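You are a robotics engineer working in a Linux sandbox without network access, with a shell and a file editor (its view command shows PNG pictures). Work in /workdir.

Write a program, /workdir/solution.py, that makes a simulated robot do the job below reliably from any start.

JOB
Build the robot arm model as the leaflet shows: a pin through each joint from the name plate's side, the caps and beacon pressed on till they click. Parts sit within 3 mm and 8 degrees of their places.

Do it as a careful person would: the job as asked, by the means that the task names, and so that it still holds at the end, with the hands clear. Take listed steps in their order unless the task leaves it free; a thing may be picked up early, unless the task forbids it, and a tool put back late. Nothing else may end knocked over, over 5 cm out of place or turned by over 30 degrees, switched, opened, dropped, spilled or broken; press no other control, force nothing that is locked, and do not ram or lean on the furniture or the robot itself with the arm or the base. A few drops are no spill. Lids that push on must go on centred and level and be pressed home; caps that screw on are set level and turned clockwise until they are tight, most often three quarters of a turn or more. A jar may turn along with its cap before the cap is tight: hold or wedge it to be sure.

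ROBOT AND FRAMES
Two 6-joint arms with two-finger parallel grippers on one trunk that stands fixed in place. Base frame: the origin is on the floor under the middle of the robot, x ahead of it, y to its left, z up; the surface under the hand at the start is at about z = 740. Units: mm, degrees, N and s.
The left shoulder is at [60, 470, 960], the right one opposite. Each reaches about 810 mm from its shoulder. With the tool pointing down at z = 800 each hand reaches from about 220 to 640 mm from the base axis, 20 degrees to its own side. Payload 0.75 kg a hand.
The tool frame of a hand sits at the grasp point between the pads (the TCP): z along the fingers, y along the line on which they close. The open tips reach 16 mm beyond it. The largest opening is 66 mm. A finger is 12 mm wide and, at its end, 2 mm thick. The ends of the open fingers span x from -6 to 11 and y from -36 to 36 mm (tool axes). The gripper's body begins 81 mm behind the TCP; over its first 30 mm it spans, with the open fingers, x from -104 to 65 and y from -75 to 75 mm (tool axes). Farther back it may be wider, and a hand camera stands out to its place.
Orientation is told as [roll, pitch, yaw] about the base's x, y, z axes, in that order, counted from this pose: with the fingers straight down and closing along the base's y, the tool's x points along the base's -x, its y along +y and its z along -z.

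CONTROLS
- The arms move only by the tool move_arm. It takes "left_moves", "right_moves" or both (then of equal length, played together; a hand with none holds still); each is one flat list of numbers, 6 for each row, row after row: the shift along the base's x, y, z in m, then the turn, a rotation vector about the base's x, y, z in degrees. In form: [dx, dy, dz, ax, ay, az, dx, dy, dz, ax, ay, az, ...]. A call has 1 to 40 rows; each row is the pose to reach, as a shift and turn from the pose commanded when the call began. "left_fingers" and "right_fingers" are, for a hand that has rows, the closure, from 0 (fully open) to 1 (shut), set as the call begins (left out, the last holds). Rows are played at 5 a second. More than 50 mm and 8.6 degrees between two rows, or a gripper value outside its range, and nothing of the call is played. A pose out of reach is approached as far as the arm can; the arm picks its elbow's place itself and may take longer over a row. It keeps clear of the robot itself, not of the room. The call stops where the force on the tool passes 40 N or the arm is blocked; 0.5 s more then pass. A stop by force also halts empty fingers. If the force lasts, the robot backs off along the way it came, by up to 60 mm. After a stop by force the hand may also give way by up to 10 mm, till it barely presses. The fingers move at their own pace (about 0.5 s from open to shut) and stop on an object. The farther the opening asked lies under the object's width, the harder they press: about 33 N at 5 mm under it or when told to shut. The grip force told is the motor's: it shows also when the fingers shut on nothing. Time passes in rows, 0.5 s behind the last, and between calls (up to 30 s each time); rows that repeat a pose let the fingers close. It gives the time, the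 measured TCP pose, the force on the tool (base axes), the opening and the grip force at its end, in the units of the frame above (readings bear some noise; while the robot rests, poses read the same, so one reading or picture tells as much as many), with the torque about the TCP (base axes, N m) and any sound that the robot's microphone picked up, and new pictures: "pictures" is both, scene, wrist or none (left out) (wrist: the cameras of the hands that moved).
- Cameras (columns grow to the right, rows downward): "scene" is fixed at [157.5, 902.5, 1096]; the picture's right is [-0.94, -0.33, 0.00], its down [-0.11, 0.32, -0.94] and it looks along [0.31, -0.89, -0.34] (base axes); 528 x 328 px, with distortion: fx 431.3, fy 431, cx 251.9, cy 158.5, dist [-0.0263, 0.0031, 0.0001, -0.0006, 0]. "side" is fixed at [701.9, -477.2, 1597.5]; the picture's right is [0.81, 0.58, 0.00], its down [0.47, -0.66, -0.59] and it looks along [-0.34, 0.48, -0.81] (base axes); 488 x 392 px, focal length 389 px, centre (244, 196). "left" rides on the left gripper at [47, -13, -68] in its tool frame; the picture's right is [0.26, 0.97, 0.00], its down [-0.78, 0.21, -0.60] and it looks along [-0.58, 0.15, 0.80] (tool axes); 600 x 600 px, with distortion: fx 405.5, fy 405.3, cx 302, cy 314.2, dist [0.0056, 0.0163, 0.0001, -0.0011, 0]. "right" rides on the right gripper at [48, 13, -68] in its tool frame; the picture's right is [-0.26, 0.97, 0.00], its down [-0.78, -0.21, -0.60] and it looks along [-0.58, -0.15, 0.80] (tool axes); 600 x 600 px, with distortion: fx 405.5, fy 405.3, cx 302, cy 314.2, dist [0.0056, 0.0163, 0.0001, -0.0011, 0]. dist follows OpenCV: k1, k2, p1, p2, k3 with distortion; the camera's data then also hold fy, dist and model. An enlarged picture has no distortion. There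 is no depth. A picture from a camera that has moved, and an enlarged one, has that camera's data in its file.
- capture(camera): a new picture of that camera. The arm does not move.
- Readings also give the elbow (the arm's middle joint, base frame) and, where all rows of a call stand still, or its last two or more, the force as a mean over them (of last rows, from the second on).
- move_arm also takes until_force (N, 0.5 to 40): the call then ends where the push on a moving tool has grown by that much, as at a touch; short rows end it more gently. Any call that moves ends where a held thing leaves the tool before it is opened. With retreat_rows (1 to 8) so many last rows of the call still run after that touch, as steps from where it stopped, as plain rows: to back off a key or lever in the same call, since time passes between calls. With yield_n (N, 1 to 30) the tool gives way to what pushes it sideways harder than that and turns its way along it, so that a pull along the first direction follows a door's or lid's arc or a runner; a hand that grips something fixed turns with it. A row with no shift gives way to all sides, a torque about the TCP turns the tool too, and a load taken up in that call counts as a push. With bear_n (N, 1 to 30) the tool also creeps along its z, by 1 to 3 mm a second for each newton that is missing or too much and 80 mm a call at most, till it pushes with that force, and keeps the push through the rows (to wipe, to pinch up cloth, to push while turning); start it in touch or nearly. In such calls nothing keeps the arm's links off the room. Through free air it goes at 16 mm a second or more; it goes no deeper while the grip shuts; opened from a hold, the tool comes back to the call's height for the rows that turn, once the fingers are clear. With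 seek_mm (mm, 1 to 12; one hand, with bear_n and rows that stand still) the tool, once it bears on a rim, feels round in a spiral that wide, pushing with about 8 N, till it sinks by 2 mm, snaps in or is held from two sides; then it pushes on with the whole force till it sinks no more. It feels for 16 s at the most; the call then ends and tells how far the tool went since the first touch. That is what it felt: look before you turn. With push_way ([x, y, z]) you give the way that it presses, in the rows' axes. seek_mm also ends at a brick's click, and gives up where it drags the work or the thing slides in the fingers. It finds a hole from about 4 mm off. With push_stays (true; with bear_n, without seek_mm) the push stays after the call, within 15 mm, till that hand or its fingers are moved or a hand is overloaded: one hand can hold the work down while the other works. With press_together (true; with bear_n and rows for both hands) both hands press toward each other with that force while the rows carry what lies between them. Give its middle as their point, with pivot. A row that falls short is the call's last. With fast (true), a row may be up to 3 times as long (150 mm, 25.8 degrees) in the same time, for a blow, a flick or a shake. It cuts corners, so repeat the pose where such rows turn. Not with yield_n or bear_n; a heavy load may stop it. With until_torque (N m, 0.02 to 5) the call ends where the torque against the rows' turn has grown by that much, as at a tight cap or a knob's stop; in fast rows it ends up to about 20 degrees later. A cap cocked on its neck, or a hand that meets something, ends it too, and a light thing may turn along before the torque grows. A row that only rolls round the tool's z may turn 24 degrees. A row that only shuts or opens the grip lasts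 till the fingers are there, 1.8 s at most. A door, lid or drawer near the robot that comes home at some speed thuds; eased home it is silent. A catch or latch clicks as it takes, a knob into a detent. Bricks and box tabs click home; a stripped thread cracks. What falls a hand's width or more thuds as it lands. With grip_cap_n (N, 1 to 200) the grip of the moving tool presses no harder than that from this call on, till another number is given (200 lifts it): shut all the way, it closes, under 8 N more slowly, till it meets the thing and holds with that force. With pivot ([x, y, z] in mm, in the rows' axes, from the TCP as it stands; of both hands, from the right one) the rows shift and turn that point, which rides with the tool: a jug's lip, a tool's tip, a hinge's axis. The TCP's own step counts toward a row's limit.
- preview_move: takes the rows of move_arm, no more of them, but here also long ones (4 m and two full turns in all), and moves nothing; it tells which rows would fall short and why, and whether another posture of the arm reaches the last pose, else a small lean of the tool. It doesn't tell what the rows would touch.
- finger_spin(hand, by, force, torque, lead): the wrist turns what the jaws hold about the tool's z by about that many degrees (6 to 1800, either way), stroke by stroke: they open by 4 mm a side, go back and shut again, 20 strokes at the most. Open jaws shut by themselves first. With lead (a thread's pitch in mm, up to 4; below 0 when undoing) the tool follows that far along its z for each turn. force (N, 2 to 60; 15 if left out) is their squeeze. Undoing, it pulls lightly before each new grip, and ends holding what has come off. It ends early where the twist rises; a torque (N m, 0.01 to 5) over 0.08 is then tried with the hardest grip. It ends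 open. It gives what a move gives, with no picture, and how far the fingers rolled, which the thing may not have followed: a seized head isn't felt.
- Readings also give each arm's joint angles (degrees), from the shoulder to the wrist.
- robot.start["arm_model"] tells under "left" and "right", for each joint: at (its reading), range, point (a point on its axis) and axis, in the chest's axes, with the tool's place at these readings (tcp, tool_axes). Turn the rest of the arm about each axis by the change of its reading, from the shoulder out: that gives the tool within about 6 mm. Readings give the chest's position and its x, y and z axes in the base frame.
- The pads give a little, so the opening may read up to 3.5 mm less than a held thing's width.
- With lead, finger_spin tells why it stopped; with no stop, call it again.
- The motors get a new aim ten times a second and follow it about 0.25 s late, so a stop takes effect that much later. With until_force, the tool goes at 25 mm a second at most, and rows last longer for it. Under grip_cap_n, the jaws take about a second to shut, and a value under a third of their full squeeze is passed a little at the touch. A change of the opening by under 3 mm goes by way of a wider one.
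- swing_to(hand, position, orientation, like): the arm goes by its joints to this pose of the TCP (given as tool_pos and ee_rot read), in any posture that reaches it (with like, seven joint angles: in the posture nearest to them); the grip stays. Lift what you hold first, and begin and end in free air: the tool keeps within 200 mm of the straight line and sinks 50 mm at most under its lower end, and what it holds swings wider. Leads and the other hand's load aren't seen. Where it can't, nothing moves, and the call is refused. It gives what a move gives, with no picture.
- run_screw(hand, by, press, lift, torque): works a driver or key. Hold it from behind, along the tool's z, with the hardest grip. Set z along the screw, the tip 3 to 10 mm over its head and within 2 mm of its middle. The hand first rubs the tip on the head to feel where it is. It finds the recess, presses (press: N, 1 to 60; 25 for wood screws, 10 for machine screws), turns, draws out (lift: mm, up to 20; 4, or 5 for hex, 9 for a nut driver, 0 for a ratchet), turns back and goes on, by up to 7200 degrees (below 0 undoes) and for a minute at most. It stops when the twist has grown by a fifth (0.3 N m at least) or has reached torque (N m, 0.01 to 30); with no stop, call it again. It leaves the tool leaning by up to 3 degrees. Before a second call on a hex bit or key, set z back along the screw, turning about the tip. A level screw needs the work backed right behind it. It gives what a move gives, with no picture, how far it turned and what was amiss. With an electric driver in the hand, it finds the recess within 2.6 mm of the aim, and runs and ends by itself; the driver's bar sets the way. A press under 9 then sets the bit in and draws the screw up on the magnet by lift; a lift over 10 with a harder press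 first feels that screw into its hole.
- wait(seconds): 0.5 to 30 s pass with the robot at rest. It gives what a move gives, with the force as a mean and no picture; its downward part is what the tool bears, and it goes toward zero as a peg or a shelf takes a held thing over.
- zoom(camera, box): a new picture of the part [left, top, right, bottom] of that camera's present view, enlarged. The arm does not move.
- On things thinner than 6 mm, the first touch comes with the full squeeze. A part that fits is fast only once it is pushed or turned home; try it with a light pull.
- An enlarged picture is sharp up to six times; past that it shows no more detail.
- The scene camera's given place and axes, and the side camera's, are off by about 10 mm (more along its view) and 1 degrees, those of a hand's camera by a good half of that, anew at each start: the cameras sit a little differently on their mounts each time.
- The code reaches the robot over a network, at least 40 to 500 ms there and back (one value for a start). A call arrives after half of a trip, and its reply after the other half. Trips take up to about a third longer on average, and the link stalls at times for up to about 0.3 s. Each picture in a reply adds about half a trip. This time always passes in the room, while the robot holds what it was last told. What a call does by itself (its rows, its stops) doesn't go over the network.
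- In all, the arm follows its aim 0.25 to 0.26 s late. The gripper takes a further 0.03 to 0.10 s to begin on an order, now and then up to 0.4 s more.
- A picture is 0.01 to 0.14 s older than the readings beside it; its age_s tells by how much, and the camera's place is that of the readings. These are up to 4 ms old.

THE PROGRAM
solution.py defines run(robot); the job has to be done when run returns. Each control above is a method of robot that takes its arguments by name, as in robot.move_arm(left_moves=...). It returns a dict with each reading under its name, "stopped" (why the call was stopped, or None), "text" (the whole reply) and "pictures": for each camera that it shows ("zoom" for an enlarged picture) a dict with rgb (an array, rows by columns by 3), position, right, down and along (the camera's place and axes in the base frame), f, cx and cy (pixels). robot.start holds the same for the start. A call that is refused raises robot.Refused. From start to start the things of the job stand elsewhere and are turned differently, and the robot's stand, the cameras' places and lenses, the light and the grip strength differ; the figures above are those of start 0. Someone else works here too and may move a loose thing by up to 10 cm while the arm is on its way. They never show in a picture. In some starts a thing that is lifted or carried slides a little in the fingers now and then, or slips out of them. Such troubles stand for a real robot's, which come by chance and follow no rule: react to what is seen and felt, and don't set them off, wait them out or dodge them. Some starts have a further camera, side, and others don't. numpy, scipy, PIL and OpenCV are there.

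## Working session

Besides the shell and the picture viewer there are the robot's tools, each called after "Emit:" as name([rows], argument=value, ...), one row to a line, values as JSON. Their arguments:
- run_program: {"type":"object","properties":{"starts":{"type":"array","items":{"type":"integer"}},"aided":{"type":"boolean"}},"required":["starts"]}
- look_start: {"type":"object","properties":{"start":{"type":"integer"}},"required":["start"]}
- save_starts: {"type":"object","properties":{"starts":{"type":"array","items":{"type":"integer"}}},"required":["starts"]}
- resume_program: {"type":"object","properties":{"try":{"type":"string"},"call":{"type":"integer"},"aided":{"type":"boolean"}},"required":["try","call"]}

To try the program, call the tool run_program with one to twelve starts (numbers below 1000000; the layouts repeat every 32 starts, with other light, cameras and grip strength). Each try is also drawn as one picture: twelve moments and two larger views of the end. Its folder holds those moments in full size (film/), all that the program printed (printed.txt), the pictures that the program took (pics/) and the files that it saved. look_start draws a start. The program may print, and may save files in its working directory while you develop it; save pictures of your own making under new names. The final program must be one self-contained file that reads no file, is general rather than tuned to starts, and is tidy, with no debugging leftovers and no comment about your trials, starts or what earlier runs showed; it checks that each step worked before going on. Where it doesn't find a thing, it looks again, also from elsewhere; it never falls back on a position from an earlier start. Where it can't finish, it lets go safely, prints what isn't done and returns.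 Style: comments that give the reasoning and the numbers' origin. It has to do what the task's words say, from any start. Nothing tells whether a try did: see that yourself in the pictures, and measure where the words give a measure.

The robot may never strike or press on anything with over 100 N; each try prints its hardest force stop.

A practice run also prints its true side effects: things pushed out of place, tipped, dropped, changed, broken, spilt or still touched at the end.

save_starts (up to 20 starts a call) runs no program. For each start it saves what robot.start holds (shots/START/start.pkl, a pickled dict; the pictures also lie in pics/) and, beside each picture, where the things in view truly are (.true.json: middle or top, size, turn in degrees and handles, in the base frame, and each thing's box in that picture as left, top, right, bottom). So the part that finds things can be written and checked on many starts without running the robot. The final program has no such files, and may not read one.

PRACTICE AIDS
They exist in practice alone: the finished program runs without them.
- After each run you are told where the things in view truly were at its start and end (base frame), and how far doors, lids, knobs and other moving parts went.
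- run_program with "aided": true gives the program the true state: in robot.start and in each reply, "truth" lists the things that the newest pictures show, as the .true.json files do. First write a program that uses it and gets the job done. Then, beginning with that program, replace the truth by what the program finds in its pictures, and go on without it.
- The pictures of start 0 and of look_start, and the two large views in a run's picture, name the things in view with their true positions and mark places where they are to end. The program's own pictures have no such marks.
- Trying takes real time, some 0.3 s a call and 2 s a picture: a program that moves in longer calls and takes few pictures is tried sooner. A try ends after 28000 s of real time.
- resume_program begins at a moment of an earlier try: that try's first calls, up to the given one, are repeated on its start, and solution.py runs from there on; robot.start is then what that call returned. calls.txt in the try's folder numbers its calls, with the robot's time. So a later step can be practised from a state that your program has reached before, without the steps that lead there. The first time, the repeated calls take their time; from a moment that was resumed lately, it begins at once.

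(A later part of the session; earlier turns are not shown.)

```bash
cd /workdir; cat src/b_parts.py src/c_arm.py
```

```text
from a_geom import *


# ----------------------------------------------------------------------------
# The kit.  All sizes are measured by fitting these shapes to enlarged pictures.
# Every part goes to its seat along its own -z.  In the base's frame x runs from
# the post to the cube's pocket, and the name plate's side is -y.
# ----------------------------------------------------------------------------

TABLE = 740.0
CHEEK = 13.4   # half the width of a fork, outside
HOLE = 4.5     # radius of the pin holes


def peg(x, y, z0, z1):
    return lathed([(4, z0), (4, z1 - 1.2), (2.8, z1)], (x, y))


def tongue(x, z0, z1):
    """The 22 x 14 mm end that goes into a fork, chamfered at z1."""
    return np.vstack([box(11, 7, (z0, z1 - math.copysign(2.5, z1 - z0))), box(9, 5, (z1, z1))]) + (x, 0, 0)


def through(x, z, half):
    return [((x, s * half, z), (0, s, 0), HOLE) for s in (-1, 1)]


def fork(z, way):
    """Solids and bores of a fork with its hole at height z, open upward (way 1) or downward (-1)."""
    back = z - 23 * way
    cheek = np.vstack([arc(17, 0, 180 * way, (0, z)), [(-17, back), (17, back)]])
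    solids = [plate(cheek, 7.4 * s, CHEEK * s) for s in (-1, 1)] + [box(11.4, 7.4, (back, z - 18 * way))]
    solids += [box((11.4 * s, 17 * s), 7.4, (back, z + 2 * way)) for s in (-1, 1)]
    return solids, through(0, z, CHEEK)


def pocket(centre, inner, zs, lead, wall=2.9):
    """Like a fence, with a lead-in at the top."""
    (a, b), at, (z0, z1) = inner, np.r_[centre, 0], zs
    cut = ((0, z0), (0, z1 - lead), (lead, z1), (wall, z1), (wall, z0))
    return [at + [(x, s * (b + u), z) for x in (-a - wall, a + wall) for u, z in cut] for s in (-1, 1)] + \
           [at + [(s * (a + u), y, z) for y in (-b - lead, b + lead) for u, z in cut] for s in (-1, 1)]


def base_shape():
    return Shape([slab(rounded((-61.8, 132.2), (-58, 42), 14), 0, 14), lathed([(24, 14), (24, 22.5), (22.5, 24)]),
                  np.vstack([box(10, 10, (24, 38)), box(8, 8, (40, 40))]), peg(-42, -40, 14, 23)]
                 + pocket((109.4, 0), (11.5, 11.5), (14, 20), 1.5) + pocket((62.2, -46.1), (30.6, 3), (14, 22), 1.2), spacing=2.5)


def ring_shape():
    inner, outer = arc(24.6, 0, 360), arc(29, 0, 360)
    return Shape([slab(np.vstack([inner[i:i + 2], outer[i:i + 2]]), 0, 10) for i in range(36)], spacing=2.5)


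def shoulder_shape():
    solids, bores = fork(40, 1)
    return Shape(solids + [lathed([(27, 0), (27, 17)]), slab(rounded((-55, -15), (-13, 13), 4), 0, 17), peg(-41, 0, 17, 29)], bores)


def upper_arm_shape():
    end = np.vstack([tongue(10, -37.6, -64), plate([(-1, -34)], -7, 7)])
    beam = plate([(21, -37.6), (-1, -34), (-21, 37.6), (1, 34)], -7, 7)
    return Shape([end, end * (-1, 1, -1), beam], through(10, -46, 7) + through(-10, 46, 7))


def forearm_shape():
    solids, bores = fork(0, -1)
    solids += [box((-50, -17), 10, (6.2, 15)), peg(-37.1, 0, 15, 27), tongue(88.1, -8, 14),
               plate([(17, 0), (17, 22), (68.2, -8), (64, -28)], -7, 7),
               plate([(68.2, -8), (64, -28), (93.1, -28), (99.1, -22), (99.1, -8)], -7, 7)]
    return Shape(solids, bores + through(88.1, -4, 7))


def head_shape():
    solids, bores = fork(0, -1)
    solids += [box((17, 63), (7.4 * s, CHEEK * s), (3.2, 13.9)) for s in (-1, 1)]
    solids += [box(xs, 7.4, (3.2, 13.9)) for xs in ((17, 25.5), (34.5, 47.5), (56.5, 63))]
    return Shape(solids, bores)


def finger_tray_shape():
    across = pose(rot(Z, 90))
    solids = [slab(rounded((-93.7, 50.5), (-26, 211), 6), 0, 6)] + fence((-63.7, 175), (7.4, 11.4), 3.3, (6, 27))
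    solids += [apply(across, tongue(0, 6, top)) + (x, y, 0) for x, y, top in ((-63.7, 72.6, 48), (21, 145, 60))]
    return Shape(solids + fence((-26.5, 0), (8.6, 5.7), 1.8, (6, 28)) + fence((26.5, 0), (8.6, 5.7), 1.8, (6, 28)), spacing=4)


def pin_tray_shape():
    cradle = [box((2, 7.5), 8, (6, 16))] + [box(xs, (9.5 * s, 11.8 * s), (6, 9)) for xs in ((-22, -14), (51, 63)) for s in (-1, 1)]
    solids = [slab(rounded((-35.5, 84.5), (-132, 84), 6), 0, 6)] + [solid + (0, y, 0) for solid in cradle for y in (-48, 0, 48)]
    return Shape(solids + fence((24.5, -102), (30.6, 3), 3, (6, 14)), spacing=4)


def leaflet_shape():
    """An A3 sheet leaning back by 30 degrees, with its stand behind it and some millimetres to spare."""
    return Shape([plate([(-8, 0), (148, 270), (180, 0)], -224, 224)], spacing=20)


class Thing:
    """A thing on the table, and where it is taken to be."""

    def __init__(self, name, shape, colours, rests=(np.eye(3),), twins=(Z, 1), holds=(), steady=1):
        self.name, self.shape, self.colours = name, shape, colours
        self.rests, self.steady = rests, steady   # how it can lie, but for its heading; in the first so many it may be laid down
        self.falls = ()   # its own directions that can point up after a fall, besides those of its rests
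        axis, count = twins
        self.twins = np.array([pose(rot(axis, 360 * k / count)) for k in range(count)])   # turns that leave it the same
        self.round = count > 4
        self.holds = holds   # (point between the pads, line on which they close, width there, how much worse than the best)
        self.parent, self.local = None, None   # the thing or hand that carries it (None: the table), and its pose there
        self.goes_on(None, None, 0)

    def goes_on(self, mate, seat, depth, tip=(0, 0, 0)):
        """Its seat in the mate's frame, how far short of the seat the two can first touch, and its own point that does."""
        self.mate, self.seat, self.depth, self.tip = mate, seat, depth, np.array(tip)
        return self

    @property
    def known(self):
        return self.local is not None

    @property
    def pose(self):
        return self.parent.pose @ self.local if self.parent else self.local

    @property
    def chain(self):
        """Itself and all that carries it."""
        return [self] + (self.parent.chain if self.parent else [])

    @property
    def middle(self):
        return apply(self.pose, self.shape.middle)

    @property
    def goal(self):
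        return self.mate.pose @ self.seat

    @property
    def short(self):
        """How far it is from its seat, along its way there."""
        return (inv(self.goal) @ self.pose)[2, 3]

    def lying(self, R, spot):
        """Its pose when it lies on the table, turned by R, with its middle over a spot."""
        x, y = np.asarray(spot)[:2] - (R @ self.shape.middle)[:2]
        return pose(R, (x, y, TABLE - (self.shape.corners @ R[2]).min()))

    def allow_any_rest(self):
        self.rests, self.falls = self.rests + tuple(turn_onto(up, Z) for up in self.falls), ()

    def twin_near(self, where, like):
        """Of the poses that are the same as `where` for this thing, the one turned most like `like`."""
        if self.round:
            return pose(turn_onto(like[:3, 2], where[:3, 2]) @ like[:3, :3], where[:3, 3])
        return min(where @ self.twins, key=lambda T: gap(T, like)[1])


class Kit:
    """All things of the job, and the seats that the leaflet gives them."""

    def __init__(self):
        def drum(name, shape, colours, height, width, rests=(np.eye(3),), steady=1):
            return Thing(name, shape, colours, rests, (Z, 24), [((0, 0, height), Y, width, 0)], steady)

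        flat, flipped, sides = np.eye(3), rot(X, 180), (rot(X, 90), rot(X, -90))
        self.base = Thing("base", base_shape(), ("slate",),
                          holds=[((0, 0, 32), X, 20, 0), ((0, 0, 32), Y, 20, 0)] + [((0, 0, 21), rot(Z, a) @ X, 48, 1) for a in (30, 60, 120, 150)])
        self.finger_tray = Thing("finger tray", finger_tray_shape(), ("grey",))
        self.pin_tray = Thing("pin tray", pin_tray_shape(), ("grey",))
        self.leaflet = Thing("leaflet", leaflet_shape(), ("paper",))

        self.ring = drum("ring", ring_shape(), ("mint",), 7.5, 58).goes_on(self.base, shift(z=14), 26)
        self.cube = Thing("cube", Shape([box(10.9, 10.9, (0.1, 21.9))], spacing=1), ("yellow",), twins=(Z, 4),
                          holds=[((0, 0, 16.5), Y, 22, 0)]).goes_on(self.base, shift(109.4, 0, 14), 6)
        self.shoulder = Thing("shoulder", shoulder_shape(), ("green",),
                              holds=[((0, 0, 33), Y, 2 * CHEEK, 0), ((0, 0, 33), X, 34, 0)]
                              + [((0, 0, 11), rot(Z, a) @ Y, 54, 1.5) for a in (-40, -20, 20, 40)]).goes_on(self.base, shift(z=24), 16)
        socket = [((0, 0, 0), -Z, 4.6)]
        self.motor = drum("motor", Shape([lathed([(12.1, 0), (12.1, 24)]), domed(12, 24, 29, 1.8)], socket, 1), ("black", "steel"), 17, 24)
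        self.motor.goes_on(self.shoulder, shift(-41, 0, 17), 12)
        beam = rot(Y, -15.6)
        self.upper_arm = Thing("upper arm", upper_arm_shape(), ("cream",), sides, (Y, 2),
                               [(beam @ (0, y, z), beam @ X, 20.2, z / 40) for y in (-2, 2) for z in (0, 20)]
                               + [((-10, y, 49), X, 22, 1.5) for y in (-2, 2)], 2)
        self.upper_arm.goes_on(self.shoulder, shift(-10, 0, 86), 35, (10, 0, -64))
        self.forearm = Thing("forearm", forearm_shape(), ("green",), (rot(Y, -10),) + sides,
                             holds=[((6, 0, 12), Y, 2 * CHEEK, 0), ((32, 0, 3), Y, 14, 0.5), ((38, 0, -1.4), rot(Y, 30.6) @ Z, 19, 1.5),
                                    ((88.1, 0, 3), X, 22, 4)], steady=3)
        self.forearm.goes_on(self.upper_arm, shift(-10, 0, 46), 35, (0, 0, -17))
        self.weight = drum("counterweight", Shape([lathed([(10, 0), (10, 14)])], socket + [((0, 0, 14), Z, 4.6)], 1), ("steel",), 10.5, 20)
        self.weight.goes_on(self.forearm, shift(-37.1, 0, 15), 12)
        self.head = Thing("gripper head", head_shape(), ("cream",), (rot(Y, 18),) + sides + (flipped, flipped @ rot(Y, -11)),
                          holds=[((5, 0, 11), Y, 2 * CHEEK, 0), ((41, 0, 8.5), Y, 2 * CHEEK, 1), ((41, 0, 8.5), Z, 10.7, 1.5),
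                                 ((0, 0, 21), X, 34, 3)], steady=4)
        self.head.goes_on(self.forearm, shift(88.1, 0, -4), 35, (0, 0, -17))
        finger = Shape([box(5.9, 11.9, (0, 9.9)), np.vstack([box(4, 7, (0, -39)), box(2, 4, (-47, -47))])], spacing=1)
        holds = [((x, 0, 7), Y, 24, abs(x)) for x in (-3, 0, 3)] + [((0, 0, 7), X, 12, 0), ((0, 0, -16), X, 8, 1), ((0, 0, -17), Y, 14, 1)]
        self.fingers = [Thing(name, finger, ("orange",), (rot(Y, 87),), (Z, 2), holds)
                        .goes_on(self.head, shift(x, 0, 13.9), 47, (0, 0, -47)) for name, x in (("inner finger", 30), ("outer finger", 52))]
        self.beacon = drum("beacon", Shape([lathed([(10, 0), (10, 9)]), domed(9.9, 9, 27, 7.6)], socket, 1), ("red", "black"), 14, 20)
        self.beacon.goes_on(self.base, shift(-42, -40, 14), 9)
        sign = Shape([slab(rounded((-2.5, 2.5), (0, 30), 1.1), -30, 30)[:, [2, 0, 1]]])   # lettered on both faces
        self.name_plate = Thing("name plate", sign, ("green",), sides[1:], (Z, 2),
                                [((0, 0, 23), Y, 5, 0)] + [((0, y, 25), X, 60, abs(y)) for y in (-6.5, 0, 6.5)])
        self.name_plate.goes_on(self.base, shift(62.2, -46.1, 14), 8)

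        pin = Shape([lathed([(11, 8), (11, 0)]), lathed([(4, 0), (4, -27), (3, -28)]),
                     lathed([(3, -28), (3, -33.5), (2, -35)])], spacing=1)
        cap = Shape([domed(11, 0, 11, 1.4)], [((0, 0, 0), -Z, 3.4)], 1)
        self.pins, self.caps = [], []
        for joint, outer, z in (("shoulder", self.shoulder, 40), ("elbow", self.forearm, 0), ("wrist", self.head, 0)):
            self.pins.append(drum(joint + " pin", pin, ("black",), 7, 22, (rot(X, 77),)))
            self.pins[-1].goes_on(outer, pose(rot(X, 90), (0, -CHEEK, z)), 35, (0, 0, -35))
            self.caps.append(drum(joint + " cap", cap, ("blue",), 7, 22, (flat, sides[0], flipped), 2))
            self.caps[-1].holds.append(((0, 0, 9), Y, 22, 1))
            self.caps[-1].goes_on(outer, pose(rot(X, -90), (0, 28 - CHEEK, z - 0.3)), 7)   # a pin lies low in its hole

        # The faces of each part's hull that have its centre of mass over them.
        self.shoulder.falls = (-93, 25, -27), (-93, -25, -27), (27, 92, -29), (27, -92, -29), (59, 0, -81)
        self.upper_arm.falls, self.forearm.falls, self.motor.falls = [(98, 0, 20)], [(-11, 0, -99)], (X, -Z)
        self.weight.falls = self.head.falls = self.beacon.falls = [X]
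        for part in self.pins + self.fingers:
            part.falls = [-Z] + [(0, 99, 12)] * (part in self.fingers)

        joints = list(zip(self.pins, self.caps))
        self.parts = [self.ring, self.cube, self.shoulder, self.motor, self.upper_arm, *joints[0], self.forearm, *joints[1],
                      self.weight, self.head, *joints[2], *self.fingers, self.beacon, self.name_plate]   # in the leaflet's order
        self.cap_of, self.pin_of = dict(joints), dict(zip(self.caps, self.pins))
        self.things = [self.base, self.finger_tray, self.pin_tray, self.leaflet, *self.parts]
        # Where the trays keep their parts.
        self.cradles = {self.name_plate: (self.pin_tray, pose(rot(Z, 180), (24.5, -102, 6)))}
        for k in range(3):
            self.cradles[self.pins[k]] = (self.pin_tray, pose(rot(Y, -90), (-13.5, 48 * k - 48, 17)))
            self.cradles[self.caps[k]] = (self.pin_tray, pose(rot(Y, 90), (51.3, 48 * k - 48, 17)))
        for k in range(2):
            self.cradles[self.fingers[k]] = (self.finger_tray, pose(rot(Z, 90), (53 * k - 26.5, 0, 53)))
from b_parts import *


# ----------------------------------------------------------------------------
# The arms.  Link lengths and ranges are those of robot.start["arm_model"].
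# ----------------------------------------------------------------------------

UPPER_LINK, FORE_LINK, HAND_LINK = np.array([59.5, 0, 300]), 300.0, 199.7
OPEN = 66.0
PAD = 2.5   # the pads' middle, along the tool's x
# Ranges in use: inside the joints' own, and clear of the stretched elbow (11.2) and the straight wrist (0).
LOWEST, HIGHEST = np.array([-100, -60, 21, -168, 9, -169]), np.array([100, 69.3, 160, 168, 120, 169])
# A finger in tool axes, y counted from its pad outward; fitted to the hand cameras' pictures of it.
FINGER = np.array([(8.81, -0.12, 17.67), (8.81, 1.55, 17.67), (-1.12, -0.12, 16.74), (-1.12, 1.55, 16.74),
                   (20.3, 6.41, -42.52), (20.3, 29.48, -42.52), (-24.24, 6.41, -46.7), (-24.24, 29.48, -46.7)])
# The fingers' rail, the wrist, the motor's housing and the camera: spans in tool axes, and a size of ball to fill them with.
HAND_BODY = [((-30, 30), (-75, 75), (-115, -81), 15), ((-35, 35), (-35, 35), (-225, -115), 30),
             ((-104, -30), (-25, 25), (-160, -95), 18), ((30, 66), (-35, 35), (-110, -58), 13)]


def fingers_at(width):
    return [(FINGER + (0, width / 2, 0)) * (1, s, 1) for s in (1, -1)]


class Trouble(Exception):
    """A step did not go as meant."""


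def spins(axis, degrees):
    """Rotation matrices about y (axis 1) or z (axis 2) for an array of angles."""
    a = np.radians(degrees)
    i, j = (2, 0) if axis == 1 else (0, 1)
    R = np.zeros(np.shape(a) + (3, 3))
    R[..., axis, axis], R[..., i, i], R[..., j, j], R[..., j, i], R[..., i, j] = 1, np.cos(a), np.cos(a), np.sin(a), -np.sin(a)
    return R


def squared_up(R):
    U, _, V = np.linalg.svd(R)
    return U @ V


class Arm:
    """One arm: its geometry, where it truly is, and what its friction is doing."""

    def __init__(self, name):
        self.name = name
        self.side = s = 1 if name == "left" else -1
        self.signs = np.array([-s, 1, 1, -s, 1, -s])
        self.shoulder = np.array([60, 470 * s, 960])
        # The camera's place on the hand by design; each start's own is found from the fingers in its picture.
        self.design_mount = pose(squared_up(np.c_[[.256 * s, .967, 0], [-.776, .205 * s, -.597], [-.577, .152 * s, .802]]),
                                 (47.3, -12.5 * s, -68))
        self.mount = self.design_mount
        self.offsets = np.zeros(6)   # true joint angles less their readings
        self.usual = np.zeros(6)     # the part of the offsets that is the same in all postures
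        self.white = None            # gains that take the colour cast out of this hand's pictures
        self.jaws = Thing(name + " jaws", Shape(fingers_at(OPEN + 0.1), spacing=1), ("black",))
        self.chain = [self]
        self.reading, self.width, self.force = None, OPEN, np.zeros(3)
        self.aim = None              # the joint angles commanded, None when unknown
        self.way = np.zeros(6)       # per joint, -1 to 1: on which side of its friction the command stands
        self.trim = np.zeros((2, 6))
        self.held = None
        self.opening = OPEN          # how far the fingers have room to open where they are
        self.way_out = None          # the pose to which the hand backs out of a tight place

    def frames(self, q):
        """Elbow, wrist and tool pose for (arrays of) joint angles."""
        q = np.asarray(q, float)
        upper = spins(2, q[..., 0]) @ spins(1, q[..., 1])
        fore = upper @ spins(1, q[..., 2])
        elbow = self.shoulder + upper @ UPPER_LINK
        wrist = elbow + fore[..., 2] * FORE_LINK
        T = np.zeros(q.shape[:-1] + (4, 4))
        T[..., :3, :3] = fore @ spins(2, q[..., 3]) @ spins(1, q[..., 4]) @ spins(2, q[..., 5])
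        T[..., :3, 3], T[..., 3, 3] = wrist + T[..., :3, 2] * HAND_LINK, 1
        return elbow, wrist, T

    def tool_at(self, q):
        return self.frames(q)[2]

    def joints_for(self, T, leeway=0.0):
        """True joint angles for (arrays of) tool poses, and how awkward each is (inf: out of range by over `leeway`)."""
        w = T[..., :3, 3] - T[..., :3, 2] * HAND_LINK - self.shoulder
        link, crank = norm(UPPER_LINK), math.atan2(UPPER_LINK[0], UPPER_LINK[2])
        cos = np.clip((norm(w) ** 2 - link ** 2 - FORE_LINK ** 2) / (2 * link * FORE_LINK), -1, 1)
        bend = np.arccos(cos)
        lean = np.arctan2(norm(w[..., :2]), w[..., 2]) - np.arctan2(FORE_LINK * np.sin(bend), link + FORE_LINK * cos)
        waist = np.arctan2(w[..., 1], w[..., 0])
        M = np.swapaxes(spins(2, np.degrees(waist)) @ spins(1, np.degrees(lean + bend)), -1, -2) @ T[..., :3, :3]
        q = np.degrees(np.stack([waist, lean - crank, bend + crank, np.arctan2(M[..., 1, 2], M[..., 0, 2]),
                                 np.arccos(np.clip(M[..., 2, 2], -1, 1)), np.arctan2(M[..., 2, 1], -M[..., 2, 0])], -1))
        room = np.minimum(q - self.offsets - LOWEST, HIGHEST - q + self.offsets)
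        awkward = (np.clip(1 - room / (10, 8, 25, 60, 22, 15), 0, 1) ** 2).sum(-1) * 4
        return q, np.where(room.min(-1) > -leeway, awkward, np.inf)

    def own_steps(self, q):
        """Steps of the tool in its own axes, for a degree of each joint."""
        T, *others = self.tool_at(q + 0.01 * np.eye(7, 6, -1))
        return np.array([own_step(T, other) for other in others]).T / 0.01

    @property
    def q(self):
        return self.reading + self.offsets

    @property
    def tool(self):
        return self.tool_at(self.q)

    pose = tool

    @property
    def pads(self):
        return self.tool @ shift(PAD, 0, 10)

    def read(self, reply):
        self.width, self.force = reply[self.name + "_width"], np.array(reply[self.name + "_contact_force"])
        self.reading = np.delete(reply[self.name + "_joint angles"], 2) * self.signs
        # The angles are told to 0.1 degree, up to 1 mm at the tool: the pose reading gives the finer digits.
        R = Rotation.from_euler("xyz", reply[self.name + "_ee_rot"], degrees=True).as_matrix() * (-1, 1, -1)
        miss, J = own_step(self.tool_at(self.reading), pose(R, reply[self.name + "_tool_pos"])), self.own_steps(self.reading)
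        self.reading = self.reading + np.linalg.solve(J.T @ J + np.eye(6), J.T @ miss)

    def lead(self, q, way):
        """By how much the command has to stand ahead of the joints to move them in the given ways.

        Each joint sags under its load, and friction is a dead band about that.  The shoulder's is by far the
        widest: some 20 mm at the tool.  The figures are fitted to free moves; `trim` follows this robot's own.
        """
        elbow, wrist, tool = self.frames(q + 0.01 * np.eye(7, 6, -1))
        height = 1.3 * elbow[:, 2] + 3.05 * wrist[:, 2] + tool[:, 2, 3] - 7 * tool[:, 2, 0]
        load = (height[1:] - height[0]) / 0.01
        band = (0.13, 0.405 + 0.0187 * abs(load[1]), 0.375, 0.115, 0.17, 0.16) + self.trim[1]
        return load * (0, 0.036, 0.019, 0.132, 0.065, 1.08) + self.trim[0] + way * band

    def learn_friction(self, travel):
        """Only a joint that has just slid tells of its friction, and as each move bears 0.6 mm of noise, little at a time."""
        miss = np.clip(self.aim - self.reading - self.lead(self.q, self.way), -0.6, 0.6)
        self.trim = self.trim + (travel * self.way > 0.5) * miss * (0.01, 0.06, 0.02, 0.01, 0.01, 0.01) * [np.ones(6), self.way]

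    def commands(self, path):
        """Commands that make the joints follow a path.  A joint turns back only where that is worth it."""
        rows, turned_at = [], self.q
        for q in path:
            travel = q - turned_at
            going = (travel * self.way > 0) | (np.abs(travel) > (0.04, 0.06, 0.1, 0.1, 0.1, 0.1))
            self.way, turned_at = np.where(going, np.sign(travel), self.way), np.where(going, q, turned_at)
            rows.append(q - self.offsets + self.lead(q, self.way))
        return rows


class Rig:
    """The link to the robot."""

    def __init__(self, robot):
        self.robot = robot
        self.left, self.right = self.arms = Arm("left"), Arm("right")
        self.clicks = 0
        self.note(robot.start)

    def other(self, arm):
        return self.right if arm is self.left else self.left

    def note(self, reply):
        for arm in self.arms:
            arm.read(reply)
        self.clicks += any(word in reply["text"].partition("heard:")[2][:80] for word in ("snap", "click"))
        return reply

    def regain_aim(self, arm):
        """Rows count from the commanded pose, which is unknown at the start and after a stop; a swing sets it."""
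        arm.way = np.zeros(6)
        aim = arm.reading + arm.lead(arm.q, arm.way)
        T = arm.tool_at(aim)
        angles = Rotation.from_matrix(T[:3, :3] * (-1, 1, -1)).as_euler("xyz", degrees=True)
        try:
            self.note(self.robot.swing_to(hand=arm.name, position=T[:3, 3].tolist(), orientation=angles.tolist(),
                                          like=np.insert(aim * arm.signs, 2, 0).tolist()))
        except self.robot.Refused:
            pass   # the aim is near enough for `trim` to take up the rest
        arm.aim = aim

    def send(self, arm, commands, width=None, free=True):
        """Play joint commands; `width` is the opening to take as they begin, `free` that nothing is touched."""
        aims, before = [arm.aim], arm.reading
        for command in commands:
            tools = arm.tool_at(np.linspace(aims[-1], command, 9))
            mm, degrees = 8 * np.max([gap(A, B) for A, B in zip(tools, tools[1:])], axis=0)
            aims += list(np.linspace(aims[-1], command, int(max(mm / 46, degrees / 8)) + 2)[1:])
        for first in range(1, len(aims), 40):
            start = arm.tool_at(arm.aim)
            rows = [np.r_[(T - start)[:3, 3] / 1000, rotvec(T @ inv(start))] for T in arm.tool_at(aims[first:first + 40])]
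            order = {arm.name + "_moves": np.ravel(rows).tolist()}
            if width is not None:
                order[arm.name + "_fingers"] = float(np.clip(1 - width / OPEN, 0, 1))
            reply = self.note(self.robot.move_arm(**order))
            arm.aim = aims[first:first + 40][-1]
            if reply["stopped"] or "commanded pose is now" in reply["text"]:
                for either in self.arms:
                    self.regain_aim(either)
                raise Trouble(f"the {arm.name} arm was stopped: {reply['stopped'] or 'out of reach'}")
        if free:
            arm.learn_friction(arm.reading - before)

    def follow(self, arm, path, width=None, free=True):
        commands = arm.commands(path)
        self.send(arm, commands + commands[-1:], width, free)

    def travel(self, arm, corners, width=None):
        """At full pace through a series of joint angles, easing in and out."""
        first, last = corners[1] - corners[0], corners[-2] - corners[-1]
        eased = [corners[-1] + last * min(share, share * 12 / (norm(last) + 1e-6)) for share in (0.4, 0.2, 0.07, 0)]
        self.follow(arm, [corners[0] + first * min(0.2, 2 / (norm(first) + 1e-6)), *corners[1:-1], *eased], width)

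    def trace(self, arm, poses, free):
        path, awkward = arm.joints_for(np.array(poses), 5)
        if np.abs(np.diff([arm.q, *path], axis=0)).max() > 25 or np.isinf(awkward[-1]):
            raise Trouble(f"the {arm.name} arm cannot go straight there")
        self.follow(arm, path, free=free)

    def line(self, arm, goal, pace=8.0, start=None, free=True):
        """Straight to a pose at about `pace` mm a row, easing off at the end; from `start`, if the hand is a little off it."""
        start = arm.tool if start is None else start
        mm, degrees = gap(start, goal)
        shares = np.sin(np.linspace(0, math.pi / 2, int(max(mm / pace, degrees / 4) * 1.3) + 3))
        self.trace(arm, [between(start, goal, share) for share in shares], free)

    def wiggle(self, arm, start, goal, radius):
        """Slowly along a line, circling round it: so a part works its way in where it would stick on a chamfer."""
        across = turn_onto(Z, (goal - start)[:3, 3])
        shares = np.linspace(0, 1, int(1.5 * gap(start, goal)[0]) + 7)
        self.trace(arm, [moved(between(start, goal, share), across @ rot(Z, 60 * k) @ X * radius * min(1, 8 * share, 5 - 5 * share))
                         for k, share in enumerate(shares)], False)

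    def grip(self, arm, width):
        """Open or shut the fingers with the arm standing still."""
        arm.way = arm.way * np.where(np.abs(arm.way) == 1, (1, 0.7, 0.7, 1, 1, 1), 1)
        self.send(arm, [arm.reading + arm.lead(arm.q, arm.way)] * 4, width, free=False)
```

```bash
cd /workdir; head -280 src/e_plan.py
```

```text
from d_see import *


# ----------------------------------------------------------------------------
# Planning: which hand takes a part, how, and by what way.
# ----------------------------------------------------------------------------

def packed(xs, ys, zs, radius):
    """Balls (x, y, z, radius) that fill a box, corners included."""
    spans = [np.linspace(a + 0.6 * radius, b - 0.6 * radius, math.ceil((b - a) / radius / 1.3)) for a, b in (xs, ys, zs)]
    return np.array([(*centre, radius) for centre in itertools.product(*spans)])


KNUCKLE = (-28, 26), (8, 38), (-81, -48)   # what joins a finger to its rail


def finger_balls():
    balls = list(packed(*KNUCKLE, 12))
    for share in np.linspace(0, 1, 14) ** 1.3:
        a, b, d, c = FINGER[:4] + (FINGER[4:] - FINGER[:4]) * share
        for p, q in ((a, b), (b, c), (c, d), (d, a)):
            balls += [(*point, 2 * share) for point in np.linspace(p, q, int(norm(q - p) / (3 + 5 * share)) + 1, endpoint=False)]
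    return np.array(balls)


BODY_BALLS = np.vstack([packed(*block) for block in HAND_BODY])
FINGER_BALLS = finger_balls()
STAND_OFF = 70.0   # from this far back along its fingers a hand has a good view of what it is to grip
HUNG = 2.5         # pins and caps are let go this far short of their seats, and squeezed home together
# Where the base's middle is best put (x, y, heading), and how far off that may be.  By the arms' reach, only there can
# the right hand, which alone gets at the pins and caps, work on both sides of the model while the left one helps.
WORK_PLACE, WORK_LEEWAY = np.array([372, -10, -100]), np.array([35, 35, 15])
APART = 100.0      # a part that is put aside is left this far from the base, so that the hand's body gets by the model
SPARE = 15.0       # the fingers open this much wider than what they are to grip


@functools.lru_cache(32)
def hand_balls(width):
    return np.vstack([BODY_BALLS] + [(FINGER_BALLS + (0, width / 2, 0, 0)) * (1, s, 1, 1) for s in (1, -1)])


@functools.cache
def hand_shape(width, opening):
    """All that a hand takes up while its fingers move between two widths."""
    swept = [np.vstack([(solid + (0, w / 2, 0)) * (1, s, 1) for w in (width, opening)]) for solid in (FINGER, box(*KNUCKLE)) for s in (1, -1)]
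    return Shape(swept + [box(*spans) for *spans, _ in HAND_BODY], spacing=100)


def skin(thing):
    """A thing's edges as balls."""
    points = thing.shape.edge[::max(1, len(thing.shape.edge) // 250)]
    return np.c_[points, np.zeros(len(points))]


def carried(poses, balls):
    """The balls at each of the poses."""
    poses = np.asarray(poses)
    centres = balls[:, :3] @ np.swapaxes(poses[..., :3, :3], -1, -2) + poses[..., None, :3, 3]
    return np.concatenate([centres, np.broadcast_to(balls[:, 3:], centres.shape[:-1] + (1,))], -1)


def facing(arm, eye, target, roll=0.0):
    """The tool pose that has the camera at `eye` and the target in the free part of its picture, above the fingertips."""
    R = rot(Z, heading(eye - arm.shoulder) + roll) @ np.diag([-1.0, 1, -1])
    R = turn_onto(R @ (-0.23, 0.06 * arm.side, 1), target - eye) @ R
    return pose(R, eye - R @ arm.design_mount[:3, 3])


class Grasp:
    """The tool's pose in a thing's frame, the width between the pads, and how much wider than that the thing may prove."""

    def __init__(self, tool, width, cost=0.0, slack=0.0):
        self.tool, self.width, self.cost, self.slack = tool, width, cost, slack
        self.opening = min(width + SPARE + slack, OPEN)

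    def clears(self, thing):
        """Whether nothing but the pads touches the thing."""
        balls = np.vstack([carried(self.tool, hand_balls(min(self.width + 1.5 + 1.5 * self.slack, OPEN - 2))),
                           carried(self.tool @ shift(z=-20), hand_balls(self.opening))])
        return (thing.shape.distance(balls[:, :3], 31) > balls[:, 3]).all()

    def coming(self, tool):
        return carried([tool @ shift(z=-back) for back in (0, 12, 30, STAND_OFF)], hand_balls(self.opening))


@functools.cache
def grasps(thing):
    """All ways to grip a thing squarely at its holds.  The very tips of the fingers hold least well."""
    found, turns = [], range(0, 360, 5 if len(thing.shape.solids) == 1 or thing.round else 10)
    for (point, line, width, cost), way, turn, reach in itertools.product(thing.holds, (1, -1)[:2 - thing.round], turns, (5, 9, 13, 15)):
        R = turn_onto(Y, way * line) @ rot(Y, turn)
        found.append(Grasp(pose(R, point - R @ (PAD, 0, reach)), width, cost + (reach / 13) ** 4))
    return [grasp for grasp in found if grasp.clears(thing)]


def choice_of_grasps(thing):
    """A thing that is in a hand already leaves no choice."""
    return [Grasp(inv(thing.local), thing.parent.width + 1)] if isinstance(thing.parent, Arm) else grasps(thing)


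def rough_grasps(thing):
    """Ways to grip a thing askew or by its near side, good enough to fetch it from where no hand gets at it squarely."""
    up, found = thing.pose[2, :3], []
    for grasp, twin, turn, back in itertools.product(grasps(thing), thing.twins[:2], range(-33, 34, 11), (0, 7, 12)[:3 - thing.round]):
        tool = turned_about(twin @ grasp.tool, rot(up, turn), apply(twin @ grasp.tool, (PAD, 0, 9)))
        way = tool[:3, 2]
        if way @ up < -0.3 and (way @ up > -0.8 if back else turn):
            found.append(Grasp(moved(tool, back * (way @ up * up - way)), grasp.width, grasp.cost + abs(turn) / 4 + back, 12))
    return [grasp for grasp in found if grasp.clears(thing)]


def pinches(top, bottom):
    """Grasps along a pin's axis between two heights."""
    R = turn_onto(Y, Z)
    return [Grasp(pose(R @ rot(Z, turn), (0, 0, (top + bottom) / 2)) @ shift(-PAD - 1, 0, -reach), top - bottom + 2, reach / 5)
            for turn in (0, 180) for reach in (5, 11)]


def pokes(top):
    """Poses in which the fingertips, a little apart, touch the end of a round thing."""
    found = []
    for lean in range(-60, 61, 15):
        R = rot(Y, 180 + lean)
        tips = FINGER[:4:2] @ R.T
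        found.append(Grasp(pose(R, (-tips[:, 0].mean(), 0, top - tips[:, 2].min())), 8 - SPARE, abs(lean) / 45))
    return found


class Station:
    """A pose, in the room or on a mate, in which a thing is picked up or let go, and the straight way by which it leaves or comes."""

    def __init__(self, local, away=50 * Z, mate=None):
        self.local, self.local_away, self.mate = local, away, mate

    @property
    def pose(self):
        return self.mate.pose @ self.local if self.mate else self.local

    @property
    def away(self):
        return self.mate.pose[:3, :3] @ self.local_away if self.mate else self.local_away


class Leg:
    """One carry: an arm and its grasp, the tool's poses at both ends, and the station where it ends (None: the other hand)."""

    def __init__(self, arm, grasp, first, last=None, station=None):
        self.arm, self.grasp, self.first, self.last, self.station = arm, grasp, first, last, station


class Planner:
    def __init__(self, kit, arms):
        self.kit, self.arms = kit, arms
        self.work_place = WORK_PLACE
        self.base_path = []   # poses through which the base has yet to slide

    def others(self, *ignored):
        """All that is in the way, but for these things and what they carry."""
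        return [t for t in self.kit.things if t.known and not any(link in ignored for link in t.chain)]

    def room(self, balls, things, enough=20.0):
        """The least distance of each set of balls from the table, the walls, the robot's platform and the things."""
        points, radius = balls[..., :3].reshape(-1, 3), balls[..., 3].ravel()
        x, y, z = points.T
        far = np.minimum.reduce([z - TABLE, 915 - x, y + 605, np.maximum(x - 178, z - 842), radius + enough])
        for thing in things:
            near = np.flatnonzero(((points - thing.middle) ** 2).sum(1) < (thing.shape.radius + radius + enough) ** 2)
            if len(near):
                inside = apply(inv(thing.pose), points[near])
                far[near] = np.minimum(far[near], thing.shape.distance(inside, enough + radius[near].max()))
        return (far - radius).reshape(balls.shape[:-1]).min(-1)

    def arm_balls(self, arm, path, width):
        """Forearm, hand and load of an arm along a path of joint angles."""
        elbow, wrist, tools = arm.frames(path)
        balls = np.vstack([BODY_BALLS, hand_balls(width)[len(BODY_BALLS)::3]] + ([carried(arm.held.local, skin(arm.held)[::3])] if arm.held else []))
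        link = np.stack([np.c_[wrist + (elbow - wrist) * share, np.full(len(path), 45.0)] for share in np.linspace(0, 1, 7)], 1)
        return np.concatenate([carried(tools, balls), link], 1)

    def arm_room(self, arm, path, width, elbow_room=0.0):
        balls = self.arm_balls(arm, path, width)
        other = self.arms[arm is self.arms[0]]
        theirs = self.arm_balls(other, other.q[None], other.width)[0]
        apart = [(cdist(ours[:, :3], theirs[:, :3]) - ours[:, 3:] - theirs[:, 3]).min() for ours in balls]
        return np.minimum(self.room(balls, self.others(*self.arms)), np.array(apart) - elbow_room)

    def route(self, arm, goal, width):
        """Joint angles by which an arm gets to a pose, clear of everything.  Tipping the shoulder back lifts the hand."""
        start, (end, awkward) = arm.q, arm.joints_for(goal, 4)
        if np.isinf(awkward):
            raise Trouble(f"the {arm.name} arm does not reach there")
        ends = self.arm_room(arm, np.array([start, end]), width)
        places = arm.tool_at([start, end])[:, :3, 3]

        @functools.cache
        def free(a, b, room=18):
            path = np.linspace(a, b, int(np.abs(np.subtract(b, a)) @ (10, 10, 7, 3, 4, 2) / 22) + 2)
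            away = cdist(arm.tool_at(path)[:, :3, 3], places)
            return (self.arm_room(arm, path, width) > np.minimum((ends - 1 + room / 180 * away).min(1), room)).all()

        def lifted(q, by, drawn_in):
            return np.clip(q + by * np.array([0, -1 - drawn_in, 1.4 * drawn_in, 0, 0, 0]), LOWEST, HIGHEST) if by else q

        behind, awkward = arm.joints_for(goal @ shift(z=-50))
        for near, drawn_in in itertools.product([end, behind] if awkward < np.inf else [end], (0, 0.7)):
            for a, b in sorted(itertools.product((0, 6, 13, 22, 34), repeat=2), key=sum):
                corners = [tuple(q) for q in (start, lifted(start, a, drawn_in), lifted(near, b, drawn_in), near, end)]
                if all(p == q or free(p, q) for p, q in zip(corners, corners[1:])):
                    return np.array(list(dict.fromkeys(corners)))
        # Else ways are grown at random from both ends till two of them meet.
        trees = [[tuple(start)]], [[tuple(end)]]
        for k in range(500):
            aim = lifted(RANDOM.normal((start, end)[RANDOM.integers(2)], 25), 25, 0)
            way = min(trees[k % 2], key=lambda w: norm(aim - w[-1]))
            new = tuple(way[-1] + unit(aim - way[-1]) * RANDOM.uniform(4, 20))
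            if free(way[-1], new, 13):
                trees[k % 2].append(way + [new])
                out, back = (min(tree, key=lambda w: norm(np.subtract(new, w[-1]))) for tree in trees)
                if free(out[-1], back[-1], 13):
                    return np.array(out + back[::-1])
        raise Trouble(f"the {arm.name} arm finds no free way there")

    def viewpoint(self, point, distance, arms, things=(), unlike=()):
        """An arm and a pose from which it sees what these things have round a point, and not from where `unlike` look."""
        choices = []
        for bearing, height, farther in itertools.product(range(0, 360, 20), (15, 30, 45, 60, 75), (0, 80)):
            way = rot(Z, bearing) @ rot(Y, -height) @ X
            eye = point + (distance + farther) * way
            for arm in arms:
                tools = np.array([facing(arm, eye, point, roll) for roll in range(-90, 91, 30)])
                joints, awkward = arm.joints_for(tools)
                costs = awkward + norm(joints - arm.q) / 100 + sum(4 * (way @ unit(other - point)) ** 4 for other in unlike)
                costs += farther / 50 + (0 if things else 4 * (1 - way[2]) ** 1.5)
                choices += [(costs[k], arm, joints[k], eye) for k in np.argsort(costs)[:2] if costs[k] < np.inf]
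        best = np.inf, None, None
        for cost, arm, q, eye in sorted(choices, key=lambda c: c[0]):
            if cost < best[0] and self.arm_room(arm, q[None], OPEN, 60)[0] > 18:
                cost += sum(8 * self.share_hidden(thing, point, eye, arm) for thing in things)
                best = min(best, (cost, arm, arm.tool_at(q)), key=lambda b: b[0])
        if not best[1]:
            raise Trouble("no hand gets a view of the place")
        return best[1:]

    def share_hidden(self, thing, point, eye, arm):
        """How much of a thing's edges near a point the other hand and the other things hide from an arm's eye."""
        edges = apply(thing.pose, thing.shape.edge[thing.shape.visible_edges(apply(inv(thing.pose), eye))[0]])
        edges = edges[np.argsort(norm(edges - point))[:160:4]]
        other = self.arms[arm is self.arms[0]]
        balls, rays = self.arm_balls(other, other.q[None], other.width)[0], unit(edges - eye)
        ahead = np.clip(rays @ (balls[:, :3] - eye).T, 0, norm(edges - eye)[:, None] + 200)
        hidden = (norm(eye + rays[:, None] * ahead[..., None] - balls[:, :3]) < balls[:, 3] + 4 * (balls[:, 3] > 0)).any(1)
        for t in self.kit.things:
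            if t.known and t is not thing and norm(t.middle - point) < t.shape.radius + 120:
                hidden |= t.shape.hides(apply(inv(t.pose), eye), apply(inv(t.pose), edges - 2 * rays))
        return hidden.mean()

    def effort(self, arm, tools, away):
        """How awkward it is to work at (arrays of) tool poses, to come there and to leave."""
        lifted = tools.copy()
        lifted[..., :3, 3] += away
        lean = np.degrees(np.arccos(np.clip(-tools[..., 2, 2], -1, 1)))
        return sum(arm.joints_for(T)[1] for T in (tools, lifted, tools @ shift(z=-STAND_OFF))) / 2 + (lean / 45) ** 2

    def tightness(self, thing, tool, grasp, away):
        """What it costs to have so little room round the hand as it comes, grips and leaves (inf: it would touch)."""
        leaving = carried([moved(tool, away * share) for share in (0, 0.3, 0.6, 1)], hand_balls(grasp.width + 1))
        room = self.room(np.concatenate([grasp.coming(tool), leaving]), [t for t in self.others() if t is not thing], 5).min()
        return (5 - room) ** 2 / 12 if room > 0.8 else np.inf

    def free_stations(self, thing, apart=0.0, rests=None, above=0.0):
        """Poses in which a thing can be laid down on free parts of the table, so far apart from the model."""
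        grid = np.array(list(itertools.product(range(250, 680, 25), range(-450, 451, 25), [TABLE + 3])))
        things = self.others(thing)
        taken = np.vstack([carried(t.pose, skin(t)) for t in things] + [carried(T, skin(self.kit.base)) for T in self.base_path])[:, :2]
        free = cKDTree(taken).query(grid[:, :2])[0] > max(thing.shape.radius + 8, 40)
        free &= self.kit.base.shape.distance(apply(inv([self.kit.base.pose, *self.base_path][-1]), grid), 200) > apart
        for t in things:
            free &= t.shape.distance(apply(inv(t.pose), grid)) > 0
        grid = grid[free]
        # Where both arms reach, and where each works best.
```

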